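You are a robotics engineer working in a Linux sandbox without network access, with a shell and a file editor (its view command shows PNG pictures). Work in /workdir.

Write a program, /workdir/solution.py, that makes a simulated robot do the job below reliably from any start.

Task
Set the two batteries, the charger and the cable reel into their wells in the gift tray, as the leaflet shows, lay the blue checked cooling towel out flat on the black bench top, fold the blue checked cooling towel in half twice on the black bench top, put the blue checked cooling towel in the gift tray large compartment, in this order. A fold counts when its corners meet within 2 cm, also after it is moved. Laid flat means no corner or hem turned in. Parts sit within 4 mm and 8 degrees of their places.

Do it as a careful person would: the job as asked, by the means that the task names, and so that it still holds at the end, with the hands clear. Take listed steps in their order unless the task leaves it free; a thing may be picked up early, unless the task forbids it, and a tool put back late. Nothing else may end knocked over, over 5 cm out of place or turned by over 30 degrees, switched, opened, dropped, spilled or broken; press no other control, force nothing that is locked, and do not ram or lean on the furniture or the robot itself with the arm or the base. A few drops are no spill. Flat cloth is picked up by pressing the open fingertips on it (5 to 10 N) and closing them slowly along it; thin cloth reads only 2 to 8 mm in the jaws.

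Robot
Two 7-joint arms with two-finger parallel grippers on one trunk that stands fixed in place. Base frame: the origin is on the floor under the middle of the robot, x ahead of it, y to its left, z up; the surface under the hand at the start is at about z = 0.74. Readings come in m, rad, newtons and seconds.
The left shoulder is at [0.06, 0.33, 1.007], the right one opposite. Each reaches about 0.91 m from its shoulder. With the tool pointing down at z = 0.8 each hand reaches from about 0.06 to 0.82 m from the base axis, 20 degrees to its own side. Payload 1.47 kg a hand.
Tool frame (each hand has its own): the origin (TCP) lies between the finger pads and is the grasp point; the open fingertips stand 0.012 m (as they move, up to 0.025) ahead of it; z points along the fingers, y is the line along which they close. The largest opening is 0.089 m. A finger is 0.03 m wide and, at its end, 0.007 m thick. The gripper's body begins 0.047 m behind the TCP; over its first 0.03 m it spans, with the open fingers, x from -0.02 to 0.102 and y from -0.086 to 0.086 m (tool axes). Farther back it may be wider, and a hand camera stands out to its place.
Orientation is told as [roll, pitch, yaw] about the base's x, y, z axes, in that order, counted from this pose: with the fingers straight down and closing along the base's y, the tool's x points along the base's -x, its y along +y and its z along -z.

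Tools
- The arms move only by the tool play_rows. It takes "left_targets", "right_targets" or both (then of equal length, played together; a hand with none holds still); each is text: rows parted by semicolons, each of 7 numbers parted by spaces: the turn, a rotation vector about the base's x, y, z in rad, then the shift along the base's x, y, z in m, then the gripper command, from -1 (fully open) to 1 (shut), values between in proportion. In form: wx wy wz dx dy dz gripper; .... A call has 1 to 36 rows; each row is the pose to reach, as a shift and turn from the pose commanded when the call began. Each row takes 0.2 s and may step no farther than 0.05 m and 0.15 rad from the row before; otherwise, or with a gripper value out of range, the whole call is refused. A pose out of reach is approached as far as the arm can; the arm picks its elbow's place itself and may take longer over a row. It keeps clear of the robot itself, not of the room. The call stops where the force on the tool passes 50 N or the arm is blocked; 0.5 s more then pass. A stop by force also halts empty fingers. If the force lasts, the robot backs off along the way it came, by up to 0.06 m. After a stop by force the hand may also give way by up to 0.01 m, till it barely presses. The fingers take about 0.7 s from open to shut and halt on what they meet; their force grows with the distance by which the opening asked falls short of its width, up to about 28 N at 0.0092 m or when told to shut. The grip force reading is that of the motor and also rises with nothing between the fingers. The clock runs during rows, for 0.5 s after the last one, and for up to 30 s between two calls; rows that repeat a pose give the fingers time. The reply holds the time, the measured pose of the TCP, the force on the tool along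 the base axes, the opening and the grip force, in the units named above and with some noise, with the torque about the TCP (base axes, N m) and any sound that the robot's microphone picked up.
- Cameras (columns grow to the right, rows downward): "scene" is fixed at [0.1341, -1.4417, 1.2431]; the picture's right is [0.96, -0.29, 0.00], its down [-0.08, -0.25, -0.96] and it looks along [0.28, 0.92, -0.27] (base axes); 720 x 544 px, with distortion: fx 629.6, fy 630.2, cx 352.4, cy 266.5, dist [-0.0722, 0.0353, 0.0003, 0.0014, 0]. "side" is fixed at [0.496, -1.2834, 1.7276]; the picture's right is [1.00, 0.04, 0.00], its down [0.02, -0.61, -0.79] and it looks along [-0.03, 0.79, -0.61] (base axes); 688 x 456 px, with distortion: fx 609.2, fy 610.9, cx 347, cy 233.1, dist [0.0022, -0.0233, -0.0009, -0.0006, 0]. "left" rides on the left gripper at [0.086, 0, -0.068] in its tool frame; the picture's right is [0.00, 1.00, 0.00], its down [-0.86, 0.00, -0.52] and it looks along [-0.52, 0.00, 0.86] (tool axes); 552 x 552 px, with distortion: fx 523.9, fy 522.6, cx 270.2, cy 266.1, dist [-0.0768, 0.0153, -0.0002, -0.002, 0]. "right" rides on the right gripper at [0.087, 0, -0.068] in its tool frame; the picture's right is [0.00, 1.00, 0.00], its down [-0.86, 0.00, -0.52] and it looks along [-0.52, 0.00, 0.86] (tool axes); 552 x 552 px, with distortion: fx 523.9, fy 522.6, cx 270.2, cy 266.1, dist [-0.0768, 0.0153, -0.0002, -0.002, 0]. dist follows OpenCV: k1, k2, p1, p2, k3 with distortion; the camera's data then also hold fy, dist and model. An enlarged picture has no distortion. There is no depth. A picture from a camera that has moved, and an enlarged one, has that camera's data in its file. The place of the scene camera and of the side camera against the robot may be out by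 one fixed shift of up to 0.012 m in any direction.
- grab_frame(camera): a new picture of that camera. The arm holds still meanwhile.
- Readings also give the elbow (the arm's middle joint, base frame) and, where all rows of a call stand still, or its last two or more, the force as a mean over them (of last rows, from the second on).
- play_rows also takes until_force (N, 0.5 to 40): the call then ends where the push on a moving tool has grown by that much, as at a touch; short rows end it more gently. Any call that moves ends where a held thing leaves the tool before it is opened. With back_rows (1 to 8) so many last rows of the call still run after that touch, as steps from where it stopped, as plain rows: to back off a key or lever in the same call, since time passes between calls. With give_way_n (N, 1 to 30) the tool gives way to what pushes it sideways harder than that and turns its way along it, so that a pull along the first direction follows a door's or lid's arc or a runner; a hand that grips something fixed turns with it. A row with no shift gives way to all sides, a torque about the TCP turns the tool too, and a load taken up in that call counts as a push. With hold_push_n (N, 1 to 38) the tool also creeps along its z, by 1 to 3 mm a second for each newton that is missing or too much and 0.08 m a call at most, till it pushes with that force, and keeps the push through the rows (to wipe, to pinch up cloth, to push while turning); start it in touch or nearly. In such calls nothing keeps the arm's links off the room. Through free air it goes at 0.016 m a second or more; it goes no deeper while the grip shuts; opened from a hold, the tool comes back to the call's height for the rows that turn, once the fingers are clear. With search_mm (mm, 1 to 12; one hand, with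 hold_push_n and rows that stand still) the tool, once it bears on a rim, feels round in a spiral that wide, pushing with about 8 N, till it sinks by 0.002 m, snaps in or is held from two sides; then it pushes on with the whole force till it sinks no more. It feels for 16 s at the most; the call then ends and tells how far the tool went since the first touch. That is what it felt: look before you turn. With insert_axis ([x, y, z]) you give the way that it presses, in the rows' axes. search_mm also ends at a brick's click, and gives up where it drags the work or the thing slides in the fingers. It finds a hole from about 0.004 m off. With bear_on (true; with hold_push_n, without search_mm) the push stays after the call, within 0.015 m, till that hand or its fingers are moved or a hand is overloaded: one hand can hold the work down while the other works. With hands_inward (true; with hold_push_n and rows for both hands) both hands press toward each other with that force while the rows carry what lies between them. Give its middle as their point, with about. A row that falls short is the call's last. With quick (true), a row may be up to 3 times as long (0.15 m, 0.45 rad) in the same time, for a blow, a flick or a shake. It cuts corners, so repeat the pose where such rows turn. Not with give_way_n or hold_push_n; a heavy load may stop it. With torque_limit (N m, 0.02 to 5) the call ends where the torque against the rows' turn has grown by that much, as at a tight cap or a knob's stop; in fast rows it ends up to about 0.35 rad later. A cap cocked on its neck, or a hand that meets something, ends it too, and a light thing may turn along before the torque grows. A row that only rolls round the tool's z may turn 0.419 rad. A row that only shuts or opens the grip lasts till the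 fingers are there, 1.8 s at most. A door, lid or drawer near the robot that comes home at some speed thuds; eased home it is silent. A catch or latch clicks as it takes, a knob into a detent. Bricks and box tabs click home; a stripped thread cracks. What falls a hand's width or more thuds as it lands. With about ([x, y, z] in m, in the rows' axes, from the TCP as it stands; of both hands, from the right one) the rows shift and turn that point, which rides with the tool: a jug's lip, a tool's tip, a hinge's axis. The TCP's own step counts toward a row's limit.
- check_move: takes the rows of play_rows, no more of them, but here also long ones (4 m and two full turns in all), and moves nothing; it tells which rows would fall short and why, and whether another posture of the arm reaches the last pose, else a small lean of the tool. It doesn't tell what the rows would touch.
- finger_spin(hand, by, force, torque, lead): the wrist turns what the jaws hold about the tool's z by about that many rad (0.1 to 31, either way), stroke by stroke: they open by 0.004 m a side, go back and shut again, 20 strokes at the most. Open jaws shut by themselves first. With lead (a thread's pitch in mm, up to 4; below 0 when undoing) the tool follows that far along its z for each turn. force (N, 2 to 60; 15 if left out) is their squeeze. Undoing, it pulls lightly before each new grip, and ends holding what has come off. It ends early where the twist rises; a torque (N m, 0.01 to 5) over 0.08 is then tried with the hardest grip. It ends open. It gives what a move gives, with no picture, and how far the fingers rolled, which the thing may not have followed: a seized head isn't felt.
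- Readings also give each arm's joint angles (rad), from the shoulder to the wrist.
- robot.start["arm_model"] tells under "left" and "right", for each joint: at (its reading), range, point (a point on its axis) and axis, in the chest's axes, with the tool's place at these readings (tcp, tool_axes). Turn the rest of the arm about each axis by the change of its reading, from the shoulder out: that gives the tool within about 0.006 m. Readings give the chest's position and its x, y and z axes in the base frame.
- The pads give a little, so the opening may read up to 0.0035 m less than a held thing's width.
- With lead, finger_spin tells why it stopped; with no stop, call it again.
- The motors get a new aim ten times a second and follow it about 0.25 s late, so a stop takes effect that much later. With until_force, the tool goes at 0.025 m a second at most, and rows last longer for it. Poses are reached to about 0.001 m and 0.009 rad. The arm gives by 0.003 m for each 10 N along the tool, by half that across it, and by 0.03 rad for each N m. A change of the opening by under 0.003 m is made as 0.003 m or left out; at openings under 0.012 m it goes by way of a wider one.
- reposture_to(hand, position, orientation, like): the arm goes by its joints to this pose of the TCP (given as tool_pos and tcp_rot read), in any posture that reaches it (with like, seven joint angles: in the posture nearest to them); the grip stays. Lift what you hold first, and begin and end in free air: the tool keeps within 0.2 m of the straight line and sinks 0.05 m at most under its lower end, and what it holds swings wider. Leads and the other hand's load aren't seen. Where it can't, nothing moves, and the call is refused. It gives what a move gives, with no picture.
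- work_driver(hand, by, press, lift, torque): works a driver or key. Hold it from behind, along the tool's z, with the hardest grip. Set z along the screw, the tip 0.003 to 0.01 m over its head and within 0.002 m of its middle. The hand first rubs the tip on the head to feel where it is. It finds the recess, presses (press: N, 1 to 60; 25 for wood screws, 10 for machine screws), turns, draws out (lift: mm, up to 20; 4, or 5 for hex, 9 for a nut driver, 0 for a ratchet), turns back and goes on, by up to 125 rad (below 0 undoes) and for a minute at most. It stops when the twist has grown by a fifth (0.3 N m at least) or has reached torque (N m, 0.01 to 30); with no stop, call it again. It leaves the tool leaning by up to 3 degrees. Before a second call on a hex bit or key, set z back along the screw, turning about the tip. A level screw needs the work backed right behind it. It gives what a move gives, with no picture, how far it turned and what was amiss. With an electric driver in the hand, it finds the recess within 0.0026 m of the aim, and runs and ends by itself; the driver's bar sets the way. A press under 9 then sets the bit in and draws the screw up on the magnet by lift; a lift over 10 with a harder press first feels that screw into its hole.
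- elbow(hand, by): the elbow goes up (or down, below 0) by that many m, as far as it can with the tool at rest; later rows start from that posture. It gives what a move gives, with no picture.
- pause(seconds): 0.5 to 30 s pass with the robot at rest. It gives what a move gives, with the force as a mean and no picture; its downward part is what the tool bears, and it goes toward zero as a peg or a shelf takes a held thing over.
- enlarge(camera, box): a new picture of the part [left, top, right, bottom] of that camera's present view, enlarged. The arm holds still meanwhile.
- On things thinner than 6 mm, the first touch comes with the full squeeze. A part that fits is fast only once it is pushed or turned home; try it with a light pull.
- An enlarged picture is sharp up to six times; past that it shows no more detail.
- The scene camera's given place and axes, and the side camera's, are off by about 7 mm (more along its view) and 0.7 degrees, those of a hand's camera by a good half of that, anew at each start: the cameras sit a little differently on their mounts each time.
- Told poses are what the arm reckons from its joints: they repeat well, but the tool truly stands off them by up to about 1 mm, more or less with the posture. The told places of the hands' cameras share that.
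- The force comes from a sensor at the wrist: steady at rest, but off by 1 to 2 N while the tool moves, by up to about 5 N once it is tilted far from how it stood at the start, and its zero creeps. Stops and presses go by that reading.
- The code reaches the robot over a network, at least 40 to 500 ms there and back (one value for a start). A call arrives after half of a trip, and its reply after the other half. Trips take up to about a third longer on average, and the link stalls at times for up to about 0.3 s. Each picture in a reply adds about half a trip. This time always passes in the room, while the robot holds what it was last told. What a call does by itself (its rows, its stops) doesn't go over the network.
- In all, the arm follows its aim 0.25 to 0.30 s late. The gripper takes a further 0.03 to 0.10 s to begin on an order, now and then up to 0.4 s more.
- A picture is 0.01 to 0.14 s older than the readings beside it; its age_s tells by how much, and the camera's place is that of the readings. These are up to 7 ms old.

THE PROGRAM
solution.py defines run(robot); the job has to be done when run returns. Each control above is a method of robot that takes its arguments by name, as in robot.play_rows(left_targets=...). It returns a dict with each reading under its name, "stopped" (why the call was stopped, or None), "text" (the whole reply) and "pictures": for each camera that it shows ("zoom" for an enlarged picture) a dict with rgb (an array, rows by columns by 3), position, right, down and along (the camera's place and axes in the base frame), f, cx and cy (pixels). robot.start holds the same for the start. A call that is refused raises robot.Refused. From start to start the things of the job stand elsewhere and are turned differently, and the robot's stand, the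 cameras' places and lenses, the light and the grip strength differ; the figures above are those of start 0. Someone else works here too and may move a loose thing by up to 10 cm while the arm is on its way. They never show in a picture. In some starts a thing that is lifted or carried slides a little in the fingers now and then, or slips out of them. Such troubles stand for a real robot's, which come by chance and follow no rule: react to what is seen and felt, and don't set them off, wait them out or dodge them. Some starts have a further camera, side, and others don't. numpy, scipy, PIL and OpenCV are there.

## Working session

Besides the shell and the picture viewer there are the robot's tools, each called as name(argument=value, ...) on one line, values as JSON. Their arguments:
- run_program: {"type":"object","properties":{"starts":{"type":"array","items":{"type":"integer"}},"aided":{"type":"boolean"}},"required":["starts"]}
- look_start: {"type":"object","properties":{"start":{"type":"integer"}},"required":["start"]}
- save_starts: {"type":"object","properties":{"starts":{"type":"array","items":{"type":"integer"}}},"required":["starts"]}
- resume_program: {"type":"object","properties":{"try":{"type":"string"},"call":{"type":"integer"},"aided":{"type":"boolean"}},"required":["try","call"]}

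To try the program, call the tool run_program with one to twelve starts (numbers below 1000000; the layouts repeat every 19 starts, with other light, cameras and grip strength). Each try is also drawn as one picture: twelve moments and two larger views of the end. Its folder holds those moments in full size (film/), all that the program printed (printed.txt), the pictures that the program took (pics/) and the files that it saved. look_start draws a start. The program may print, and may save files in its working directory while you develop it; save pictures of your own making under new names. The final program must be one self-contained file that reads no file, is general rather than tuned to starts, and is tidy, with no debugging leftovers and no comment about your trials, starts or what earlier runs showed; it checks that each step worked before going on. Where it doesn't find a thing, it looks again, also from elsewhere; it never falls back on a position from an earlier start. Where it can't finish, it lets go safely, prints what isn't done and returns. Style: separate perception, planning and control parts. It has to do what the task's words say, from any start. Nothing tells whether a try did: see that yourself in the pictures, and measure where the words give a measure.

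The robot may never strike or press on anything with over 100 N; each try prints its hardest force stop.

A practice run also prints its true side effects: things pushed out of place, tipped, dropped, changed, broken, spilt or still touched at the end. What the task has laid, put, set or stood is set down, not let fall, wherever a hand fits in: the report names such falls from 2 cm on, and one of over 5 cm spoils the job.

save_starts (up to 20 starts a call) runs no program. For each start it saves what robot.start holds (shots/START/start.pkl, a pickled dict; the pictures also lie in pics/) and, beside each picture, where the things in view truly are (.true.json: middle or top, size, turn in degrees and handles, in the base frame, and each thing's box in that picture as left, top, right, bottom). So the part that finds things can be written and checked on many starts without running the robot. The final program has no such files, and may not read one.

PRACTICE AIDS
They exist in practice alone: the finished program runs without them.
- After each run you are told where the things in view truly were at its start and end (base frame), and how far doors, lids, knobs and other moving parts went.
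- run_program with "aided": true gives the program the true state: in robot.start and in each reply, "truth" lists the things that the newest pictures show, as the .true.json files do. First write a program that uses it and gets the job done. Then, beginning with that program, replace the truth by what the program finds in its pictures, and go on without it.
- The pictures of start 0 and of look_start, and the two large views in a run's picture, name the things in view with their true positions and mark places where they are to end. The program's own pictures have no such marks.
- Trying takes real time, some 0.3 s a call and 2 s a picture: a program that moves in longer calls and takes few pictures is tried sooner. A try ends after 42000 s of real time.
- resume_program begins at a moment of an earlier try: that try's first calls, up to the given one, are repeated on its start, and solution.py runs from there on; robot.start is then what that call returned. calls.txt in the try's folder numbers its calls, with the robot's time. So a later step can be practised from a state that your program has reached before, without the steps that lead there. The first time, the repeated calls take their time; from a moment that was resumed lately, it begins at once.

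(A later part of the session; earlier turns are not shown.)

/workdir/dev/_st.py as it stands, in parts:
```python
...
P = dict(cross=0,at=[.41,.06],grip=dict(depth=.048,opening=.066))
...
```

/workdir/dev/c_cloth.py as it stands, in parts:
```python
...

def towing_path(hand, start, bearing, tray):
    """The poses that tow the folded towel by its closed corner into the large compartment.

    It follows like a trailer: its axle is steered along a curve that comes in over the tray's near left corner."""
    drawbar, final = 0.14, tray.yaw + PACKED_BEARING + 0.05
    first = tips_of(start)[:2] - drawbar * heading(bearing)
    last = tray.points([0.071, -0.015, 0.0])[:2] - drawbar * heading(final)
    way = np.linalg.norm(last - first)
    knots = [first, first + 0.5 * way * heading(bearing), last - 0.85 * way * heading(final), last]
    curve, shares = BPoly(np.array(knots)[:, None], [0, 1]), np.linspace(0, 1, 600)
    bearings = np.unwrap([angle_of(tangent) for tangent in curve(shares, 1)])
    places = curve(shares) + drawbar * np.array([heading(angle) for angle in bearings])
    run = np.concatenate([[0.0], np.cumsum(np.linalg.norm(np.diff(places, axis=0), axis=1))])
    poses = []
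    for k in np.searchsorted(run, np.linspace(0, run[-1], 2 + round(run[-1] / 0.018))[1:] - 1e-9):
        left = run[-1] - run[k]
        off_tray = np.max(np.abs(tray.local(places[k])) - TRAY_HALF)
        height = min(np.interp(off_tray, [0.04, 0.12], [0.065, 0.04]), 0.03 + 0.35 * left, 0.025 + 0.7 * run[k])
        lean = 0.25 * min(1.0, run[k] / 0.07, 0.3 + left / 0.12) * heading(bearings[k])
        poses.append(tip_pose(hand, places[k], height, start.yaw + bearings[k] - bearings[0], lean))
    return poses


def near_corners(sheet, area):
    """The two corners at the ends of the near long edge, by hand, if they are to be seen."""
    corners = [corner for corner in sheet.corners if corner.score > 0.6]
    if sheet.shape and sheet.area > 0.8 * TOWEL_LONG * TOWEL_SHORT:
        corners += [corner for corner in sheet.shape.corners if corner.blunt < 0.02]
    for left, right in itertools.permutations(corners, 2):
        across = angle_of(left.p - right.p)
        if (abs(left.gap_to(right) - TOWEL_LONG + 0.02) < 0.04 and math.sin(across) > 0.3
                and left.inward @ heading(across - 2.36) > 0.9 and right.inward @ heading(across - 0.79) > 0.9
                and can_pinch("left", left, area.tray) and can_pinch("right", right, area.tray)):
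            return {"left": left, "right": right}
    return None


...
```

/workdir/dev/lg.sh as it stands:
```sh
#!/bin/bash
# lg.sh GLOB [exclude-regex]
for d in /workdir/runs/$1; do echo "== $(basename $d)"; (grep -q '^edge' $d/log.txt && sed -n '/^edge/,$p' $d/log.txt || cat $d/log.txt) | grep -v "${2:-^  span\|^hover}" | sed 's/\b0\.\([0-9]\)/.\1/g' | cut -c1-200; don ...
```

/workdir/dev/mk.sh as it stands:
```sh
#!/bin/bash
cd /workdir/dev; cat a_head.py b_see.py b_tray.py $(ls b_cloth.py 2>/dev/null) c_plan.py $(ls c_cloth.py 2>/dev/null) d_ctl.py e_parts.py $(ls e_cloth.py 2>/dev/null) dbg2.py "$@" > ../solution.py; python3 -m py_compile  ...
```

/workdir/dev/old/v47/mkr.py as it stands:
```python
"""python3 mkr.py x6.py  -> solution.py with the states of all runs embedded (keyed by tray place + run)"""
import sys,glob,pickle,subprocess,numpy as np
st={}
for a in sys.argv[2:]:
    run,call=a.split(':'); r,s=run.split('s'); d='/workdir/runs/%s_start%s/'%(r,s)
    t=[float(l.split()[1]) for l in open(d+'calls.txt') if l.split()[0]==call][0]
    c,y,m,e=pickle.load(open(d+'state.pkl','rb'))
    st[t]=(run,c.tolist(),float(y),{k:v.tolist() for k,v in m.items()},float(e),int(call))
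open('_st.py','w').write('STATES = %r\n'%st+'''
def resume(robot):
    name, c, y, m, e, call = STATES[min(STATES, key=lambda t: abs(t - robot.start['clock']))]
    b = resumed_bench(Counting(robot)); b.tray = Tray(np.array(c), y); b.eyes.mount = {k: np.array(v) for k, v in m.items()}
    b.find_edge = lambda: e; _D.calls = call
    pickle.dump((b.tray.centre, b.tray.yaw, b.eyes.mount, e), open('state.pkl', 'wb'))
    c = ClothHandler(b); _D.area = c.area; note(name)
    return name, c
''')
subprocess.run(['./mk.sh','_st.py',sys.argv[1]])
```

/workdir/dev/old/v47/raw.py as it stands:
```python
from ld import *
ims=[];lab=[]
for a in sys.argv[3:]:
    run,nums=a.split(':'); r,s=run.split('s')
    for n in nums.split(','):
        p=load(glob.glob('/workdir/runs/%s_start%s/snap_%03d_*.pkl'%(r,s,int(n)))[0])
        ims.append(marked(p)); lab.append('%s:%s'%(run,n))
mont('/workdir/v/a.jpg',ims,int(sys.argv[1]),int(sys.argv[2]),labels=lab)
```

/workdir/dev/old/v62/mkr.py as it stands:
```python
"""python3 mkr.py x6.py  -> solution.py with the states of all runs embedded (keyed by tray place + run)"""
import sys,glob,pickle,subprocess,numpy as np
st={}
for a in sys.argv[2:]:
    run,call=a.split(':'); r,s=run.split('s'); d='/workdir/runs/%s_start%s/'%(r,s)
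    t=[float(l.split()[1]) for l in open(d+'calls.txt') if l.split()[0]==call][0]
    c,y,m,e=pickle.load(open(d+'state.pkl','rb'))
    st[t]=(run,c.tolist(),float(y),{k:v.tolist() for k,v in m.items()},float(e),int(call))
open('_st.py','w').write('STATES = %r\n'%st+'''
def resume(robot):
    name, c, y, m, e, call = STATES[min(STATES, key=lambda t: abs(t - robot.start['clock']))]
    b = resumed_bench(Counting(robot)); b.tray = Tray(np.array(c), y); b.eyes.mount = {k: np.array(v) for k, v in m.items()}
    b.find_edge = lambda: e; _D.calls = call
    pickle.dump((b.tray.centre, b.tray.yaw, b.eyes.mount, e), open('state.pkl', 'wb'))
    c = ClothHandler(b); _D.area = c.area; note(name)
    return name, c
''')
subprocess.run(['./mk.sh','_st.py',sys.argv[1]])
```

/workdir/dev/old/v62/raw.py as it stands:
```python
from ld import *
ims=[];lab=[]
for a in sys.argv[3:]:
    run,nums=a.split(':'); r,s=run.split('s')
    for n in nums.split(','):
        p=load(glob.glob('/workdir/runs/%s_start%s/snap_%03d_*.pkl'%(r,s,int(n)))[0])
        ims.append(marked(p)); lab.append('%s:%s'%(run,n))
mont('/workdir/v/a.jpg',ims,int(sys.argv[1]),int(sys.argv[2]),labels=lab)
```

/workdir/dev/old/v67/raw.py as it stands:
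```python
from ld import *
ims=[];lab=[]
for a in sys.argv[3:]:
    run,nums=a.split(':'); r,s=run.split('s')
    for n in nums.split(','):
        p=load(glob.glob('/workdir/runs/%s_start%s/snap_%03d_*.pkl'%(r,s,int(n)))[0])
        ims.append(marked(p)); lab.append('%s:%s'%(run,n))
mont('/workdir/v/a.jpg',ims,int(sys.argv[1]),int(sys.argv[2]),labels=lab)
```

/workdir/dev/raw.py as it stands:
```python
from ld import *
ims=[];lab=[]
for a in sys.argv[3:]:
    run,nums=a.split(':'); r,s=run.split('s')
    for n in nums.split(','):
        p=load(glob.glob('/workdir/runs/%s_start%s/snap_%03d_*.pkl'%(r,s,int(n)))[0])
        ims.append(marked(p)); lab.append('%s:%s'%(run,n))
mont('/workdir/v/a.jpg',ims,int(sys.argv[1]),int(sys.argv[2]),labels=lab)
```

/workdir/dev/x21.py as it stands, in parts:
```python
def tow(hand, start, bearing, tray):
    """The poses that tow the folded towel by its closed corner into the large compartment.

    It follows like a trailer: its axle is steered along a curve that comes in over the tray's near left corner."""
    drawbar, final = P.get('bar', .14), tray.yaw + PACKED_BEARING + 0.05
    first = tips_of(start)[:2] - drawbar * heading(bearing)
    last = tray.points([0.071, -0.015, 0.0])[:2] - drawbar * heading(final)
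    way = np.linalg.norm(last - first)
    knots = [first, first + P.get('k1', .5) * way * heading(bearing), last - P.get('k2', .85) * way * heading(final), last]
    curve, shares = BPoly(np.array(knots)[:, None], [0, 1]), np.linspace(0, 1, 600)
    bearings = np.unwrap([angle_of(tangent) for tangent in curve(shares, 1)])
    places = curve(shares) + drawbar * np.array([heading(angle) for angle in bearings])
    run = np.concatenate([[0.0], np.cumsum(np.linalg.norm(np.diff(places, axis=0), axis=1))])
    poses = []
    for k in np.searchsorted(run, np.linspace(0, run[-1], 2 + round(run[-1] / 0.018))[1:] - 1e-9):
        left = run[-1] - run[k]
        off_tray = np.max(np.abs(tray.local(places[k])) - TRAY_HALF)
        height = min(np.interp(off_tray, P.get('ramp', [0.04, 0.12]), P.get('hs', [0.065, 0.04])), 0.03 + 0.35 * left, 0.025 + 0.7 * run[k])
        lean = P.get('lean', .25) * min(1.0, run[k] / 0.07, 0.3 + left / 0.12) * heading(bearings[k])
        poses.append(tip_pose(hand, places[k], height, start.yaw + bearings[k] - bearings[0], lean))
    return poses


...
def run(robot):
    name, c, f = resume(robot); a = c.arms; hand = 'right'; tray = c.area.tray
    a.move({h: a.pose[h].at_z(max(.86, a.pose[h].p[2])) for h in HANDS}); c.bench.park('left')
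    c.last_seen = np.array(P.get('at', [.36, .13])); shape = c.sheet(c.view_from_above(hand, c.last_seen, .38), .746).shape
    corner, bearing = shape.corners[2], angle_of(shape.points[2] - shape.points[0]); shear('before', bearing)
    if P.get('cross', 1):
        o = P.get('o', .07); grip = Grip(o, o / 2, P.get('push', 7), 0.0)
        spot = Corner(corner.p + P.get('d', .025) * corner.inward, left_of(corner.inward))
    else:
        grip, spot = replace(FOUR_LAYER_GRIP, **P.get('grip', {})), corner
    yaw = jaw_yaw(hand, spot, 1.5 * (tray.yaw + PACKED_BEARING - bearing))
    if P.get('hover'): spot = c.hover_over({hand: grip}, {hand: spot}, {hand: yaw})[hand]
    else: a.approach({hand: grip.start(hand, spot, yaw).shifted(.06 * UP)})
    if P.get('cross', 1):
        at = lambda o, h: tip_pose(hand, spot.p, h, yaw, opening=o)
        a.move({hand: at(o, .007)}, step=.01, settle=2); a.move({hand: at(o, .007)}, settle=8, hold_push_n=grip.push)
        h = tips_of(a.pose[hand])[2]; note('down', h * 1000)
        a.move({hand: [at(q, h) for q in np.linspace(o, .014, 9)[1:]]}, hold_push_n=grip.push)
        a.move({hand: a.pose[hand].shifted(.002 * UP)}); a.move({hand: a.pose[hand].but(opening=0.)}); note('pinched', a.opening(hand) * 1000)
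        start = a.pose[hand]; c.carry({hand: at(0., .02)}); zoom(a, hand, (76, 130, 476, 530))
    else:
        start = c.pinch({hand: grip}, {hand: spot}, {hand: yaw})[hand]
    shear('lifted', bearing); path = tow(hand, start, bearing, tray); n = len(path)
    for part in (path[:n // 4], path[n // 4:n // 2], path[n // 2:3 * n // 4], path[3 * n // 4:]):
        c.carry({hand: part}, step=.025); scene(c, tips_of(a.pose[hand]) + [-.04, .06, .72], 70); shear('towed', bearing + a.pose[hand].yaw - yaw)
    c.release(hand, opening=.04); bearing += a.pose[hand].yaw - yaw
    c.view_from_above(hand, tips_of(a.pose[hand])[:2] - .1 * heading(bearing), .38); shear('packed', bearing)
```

View /workdir/v/a.jpg

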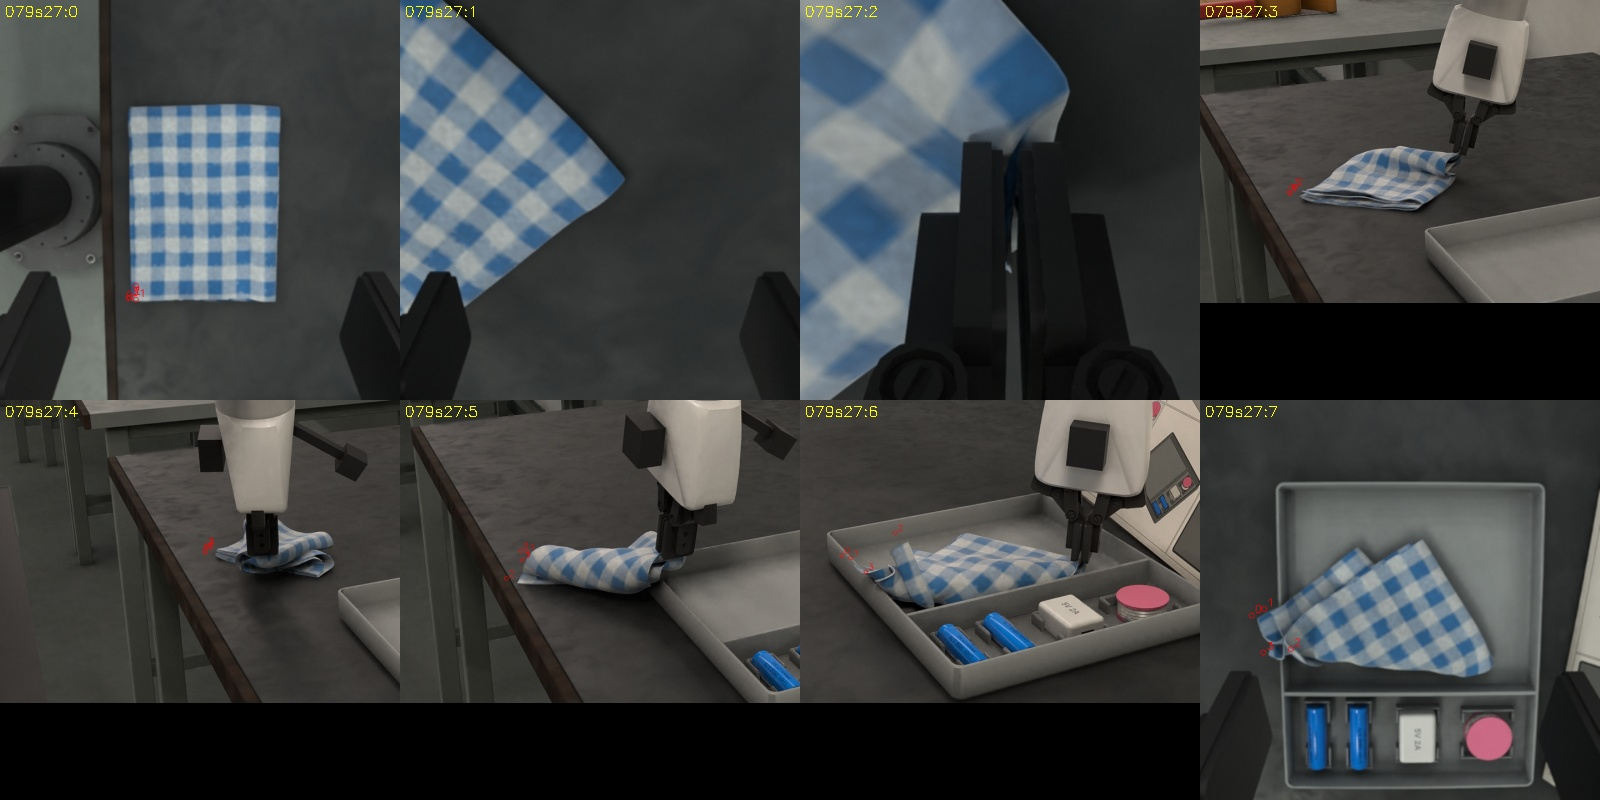

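```bash
cd /workdir/dev; python3 - <<'EOF'
s=open('x21.py').read()
s=s.replace("path = towing_path(hand, start, bearing, tray)","path = tow(hand, start, bearing, tray)")
src=open('c_cloth.py').read(); t=src[src.index('def towing_path'):src.index('def near_corners')].replace('towing_path','tow')
t=t.replace("np.interp(off_tray, [0.04, 0.12], [0.065, 0.04])","np.interp(off_tray, P.get('ramp', [0.04, 0.12]), P.get('hs', [0.065, 0.04]))").replace("lean = 0.25 *","lean = P.get('lean', .25) *").replace("drawbar, final = 0.14","drawbar, final = P.get('bar', .14)").replace("first + 0.5 * way","first + P.get('k1', .5) * way").replace("last - 0.85 * way","last - P.get('k2', .85) * way")
open('x21.py','w').write(t+s)
EOF
python3 mkr.py x21.py 'cross=0,at=[.41,.06],grip=dict(depth=.048,opening=.066)'
```

```text
(no output)
```

resume_program(try="074_start27", call=346, aided=true)

```text
start 27: the program ran to its end; ended at 642 s after 32 calls; force stops 0; side effects: none; picture: runs/080_start27/film.png
truly, at the start (base frame, m): gift battery middle [0.387, -0.179, 0.749], turned 14.0 degrees; gift battery middle [0.445, 0.004, 0.749], turned -126.0 degrees; charger middle [0.369, -0.394, 0.751], turned 27.0 degrees; cable reel middle [0.524, -0.04, 0.749], turned -97.0 degrees; blue checked cooling towel middle [0.635, 0.386, 0.756], its own corners [[0.574, 0.431, 0.741], [0.522, 0.37, 0.741], [0.751, 0.408, 0.742], [0.757, 0.475, 0.741]], 30% lying open; black bench top top [0.67, -0.02, 0.74], turned 90.0 degrees; gift tray large compartment top [0.56, -0.291, 0.744], turned -90.0 degrees; gift tray middle [0.56, -0.34, 0.755], turned -90.0 degrees
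truly, at the end (base frame, m): gift battery middle [0.508, -0.441, 0.754], turned 0.0 degrees; gift battery middle [0.466, -0.441, 0.753], turned 0.0 degrees; charger middle [0.568, -0.439, 0.755], turned -90.0 degrees; cable reel middle [0.64, -0.441, 0.753], turned -99.0 degrees; blue checked cooling towel middle [0.549, -0.311, 0.748], its own corners [[0.446, -0.243, 0.75], [0.441, -0.243, 0.75], [0.466, -0.247, 0.751], [0.453, -0.252, 0.758]], 27% lying open; black bench top top [0.67, -0.02, 0.74], turned 90.0 degrees; gift tray large compartment top [0.56, -0.291, 0.744], turned -90.0 degrees; gift tray middle [0.56, -0.34, 0.755], turned -90.0 degrees; leaflet middle [0.832, -0.302, 0.873], turned -99.0 degrees
```

```bash
cd /workdir/dev; python3 mkr.py x21.py 'cross=0,hover=1,at=[.41,.06],ramp=[.04,.11],hs=[.065,.008],lean=.1'
```

```text
(no output)
```

resume_program(try="074_start27", call=346, aided=true)

```text
start 27: the program ran to its end; ended at 646 s after 32 calls; force stops 0; side effects: none; picture: runs/081_start27/film.png
truly, at the start (base frame, m): gift battery middle [0.387, -0.179, 0.749], turned 14.0 degrees; gift battery middle [0.445, 0.004, 0.749], turned -126.0 degrees; charger middle [0.369, -0.394, 0.751], turned 27.0 degrees; cable reel middle [0.524, -0.04, 0.749], turned -97.0 degrees; blue checked cooling towel middle [0.635, 0.386, 0.756], its own corners [[0.574, 0.431, 0.741], [0.522, 0.37, 0.741], [0.751, 0.408, 0.742], [0.757, 0.475, 0.741]], 30% lying open; black bench top top [0.67, -0.02, 0.74], turned 90.0 degrees; gift tray large compartment top [0.56, -0.291, 0.744], turned -90.0 degrees; gift tray middle [0.56, -0.34, 0.755], turned -90.0 degrees
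truly, at the end (base frame, m): gift battery middle [0.508, -0.441, 0.754], turned 0.0 degrees; gift battery middle [0.466, -0.441, 0.753], turned 0.0 degrees; charger middle [0.568, -0.439, 0.755], turned -90.0 degrees; cable reel middle [0.64, -0.441, 0.753], turned -99.0 degrees; blue checked cooling towel middle [0.55, -0.298, 0.748], its own corners [[0.446, -0.232, 0.75], [0.444, -0.231, 0.749], [0.463, -0.24, 0.753], [0.449, -0.243, 0.758]], 27% lying open; black bench top top [0.67, -0.02, 0.74], turned 90.0 degrees; gift tray large compartment top [0.56, -0.291, 0.744], turned -90.0 degrees; gift tray middle [0.56, -0.34, 0.755], turned -90.0 degrees; leaflet middle [0.832, -0.302, 0.873], turned -99.0 degrees
```

```bash
cd /workdir/dev; ./lg.sh "08[01]*" '^  span'; python3 raw.py 5 360 080s27:1,2,3,4,6 081s27:2,3,4,5,7
```

```text
== 080_start27
074s27 {'cross': 0, 'at': [.41, .06], 'grip': {'depth': .048, 'opening': .066}}
before 0 0,3,1 0,-5,3 1,1,11 -1,2,10 SPREAD 10
  touch (4.000 3.384 6.250 19.847)
  touch (4.642 3.386 8.920 -.218)
pinched 3.200
gripped 1 [-112 -158   -3]
lifted 1 -2,3,1 -2,-6,3 6,3,9 -1,0,11 SPREAD 14
towed 2 -4,1,3 -3,-7,4 8,8,7 -1,-1,12 SPREAD 20
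towed 3 -4,0,3 -3,-7,4 8,9,6 -1,-2,11 SPREAD 20
towed 4 -6,2,4 -9,-5,6 12,6,8 3,-2,13 SPREAD 24
towed 5 -6,-1,9 -11,-3,9 12,8,10 4,-4,18 SPREAD 25
packed 6 -6,0,9 -11,-3,9 13,7,10 4,-4,17 SPREAD 25
== 081_start27
074s27 {'cross': 0, 'hover': 1, 'at': [.41, .06], 'ramp': [.04, .11], 'hs': [.065, .008], 'lean': .1}
before 0 0,3,1 0,-5,3 1,1,11 -1,2,10 SPREAD 10
hover right 1 [.49  .155] [ 5.125 -4.871] 2.991 1.314
  touch (4.000 3.210 6.050 -3.861)
pinched 4.400
gripped 2 [-118 -163   -4]
lifted 2 -3,3,4 -3,-5,5 6,1,10 0,1,11 SPREAD 12
towed 3 -5,1,4 -6,-5,5 10,6,8 1,-2,13 SPREAD 20
towed 4 -4,-1,4 -3,-7,5 6,9,8 2,-2,11 SPREAD 19
towed 5 -5,3,4 -8,-3,5 11,4,8 2,-3,14 SPREAD 20
towed 6 -7,1,9 -9,1,8 14,5,12 2,-7,17 SPREAD 23
packed 7 -6,1,9 -8,1,8 12,4,12 2,-6,17 SPREAD 21
```

View /workdir/v/a.jpg

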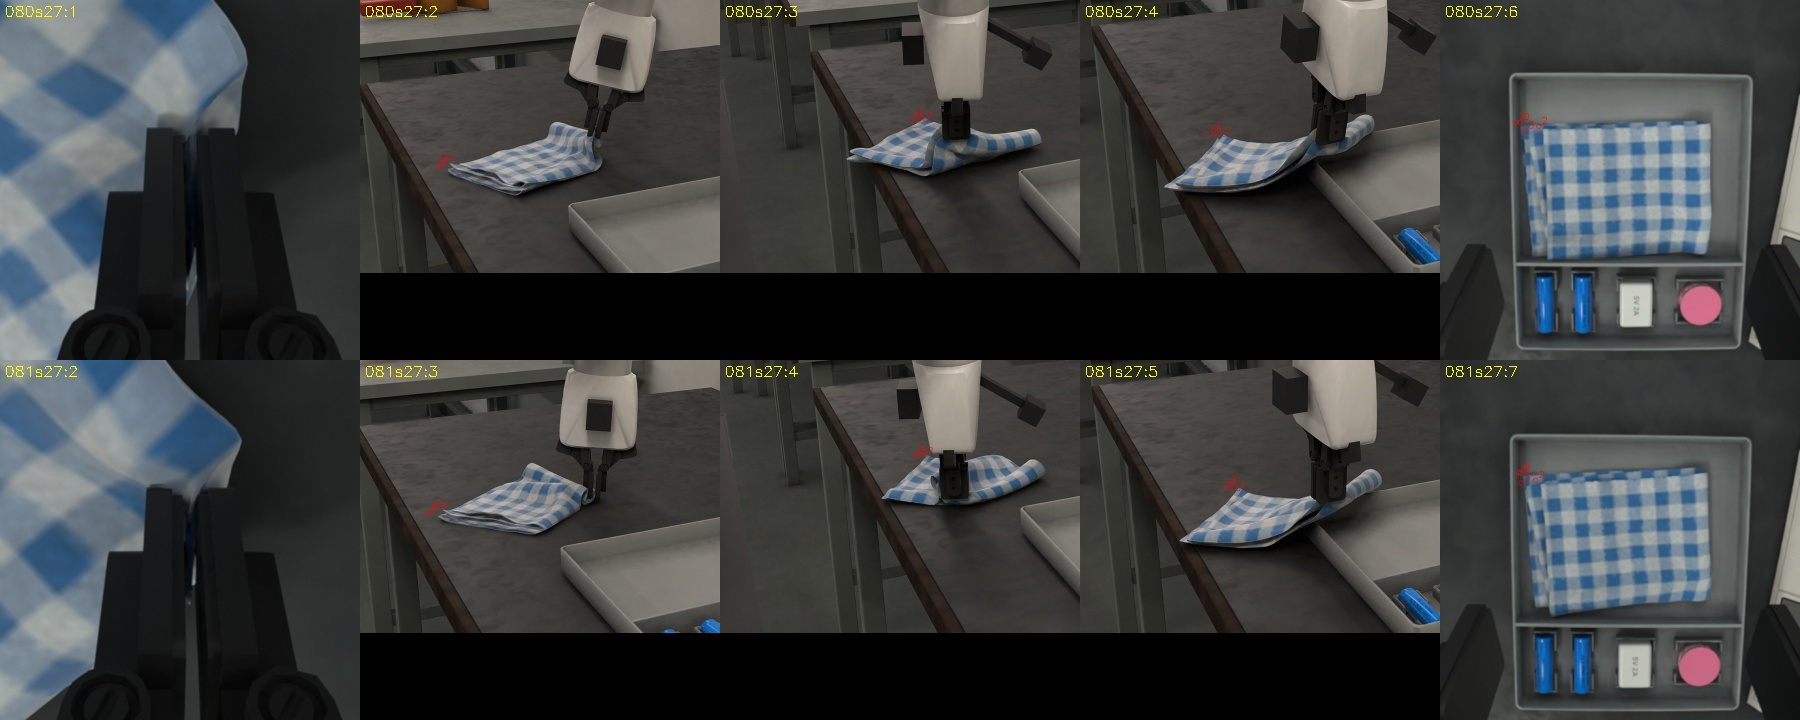

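```bash
cd /workdir && ls dev && wc -l dev/*.py | tail -40
```

```text
_st.py
a_head.py
b_cloth.py
b_see.py
b_tray.py
base0.py
c_cloth.py
c_ctl.py
c_plan.py
cz.py
d_ctl.py
dbg.py
dbg2.py
e1.py
e_cloth.py
e_parts.py
env.py
lay.py
ld.py
lg.sh
mix.py
mk.sh
mkr.py
mont.py
mounts.pkl
old
pl.sh
raw.py
states.pkl
sub.py
t1.py
t10.py
t11.py
t12.py
t13.py
t14.py
t15.py
t16.py
t17.py
t18.py
t19.py
t2.py
t20.py
t21.py
t3.py
t4.py
t5.py
t6.py
t7.py
t8.py
t9.py
x1.py
x10.py
x11.py
x12.py
x13.py
x14.py
x15.py
x16.py
x17.py
x18.py
x19.py
x2.py
x20.py
x21.py
x3.py
x4.py
x5.py
x6.py
x7.py
x8.py
x9.py
xlib.py
    21 dev/t13.py
    10 dev/t14.py
     7 dev/t15.py
    15 dev/t16.py
    16 dev/t17.py
    37 dev/t18.py
    21 dev/t19.py
    14 dev/t2.py
     9 dev/t20.py
    12 dev/t21.py
    20 dev/t3.py
    24 dev/t4.py
    15 dev/t5.py
    11 dev/t6.py
    15 dev/t7.py
    16 dev/t8.py
    12 dev/t9.py
     8 dev/x1.py
    21 dev/x10.py
    43 dev/x11.py
    44 dev/x12.py
     8 dev/x13.py
    46 dev/x14.py
    38 dev/x15.py
     7 dev/x16.py
    22 dev/x17.py
    22 dev/x18.py
    30 dev/x19.py
    20 dev/x2.py
    17 dev/x20.py
    53 dev/x21.py
    10 dev/x3.py
     8 dev/x4.py
     9 dev/x5.py
    24 dev/x6.py
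    30 dev/x7.py
     7 dev/x8.py
    27 dev/x9.py
    26 dev/xlib.py
  3548 total
```

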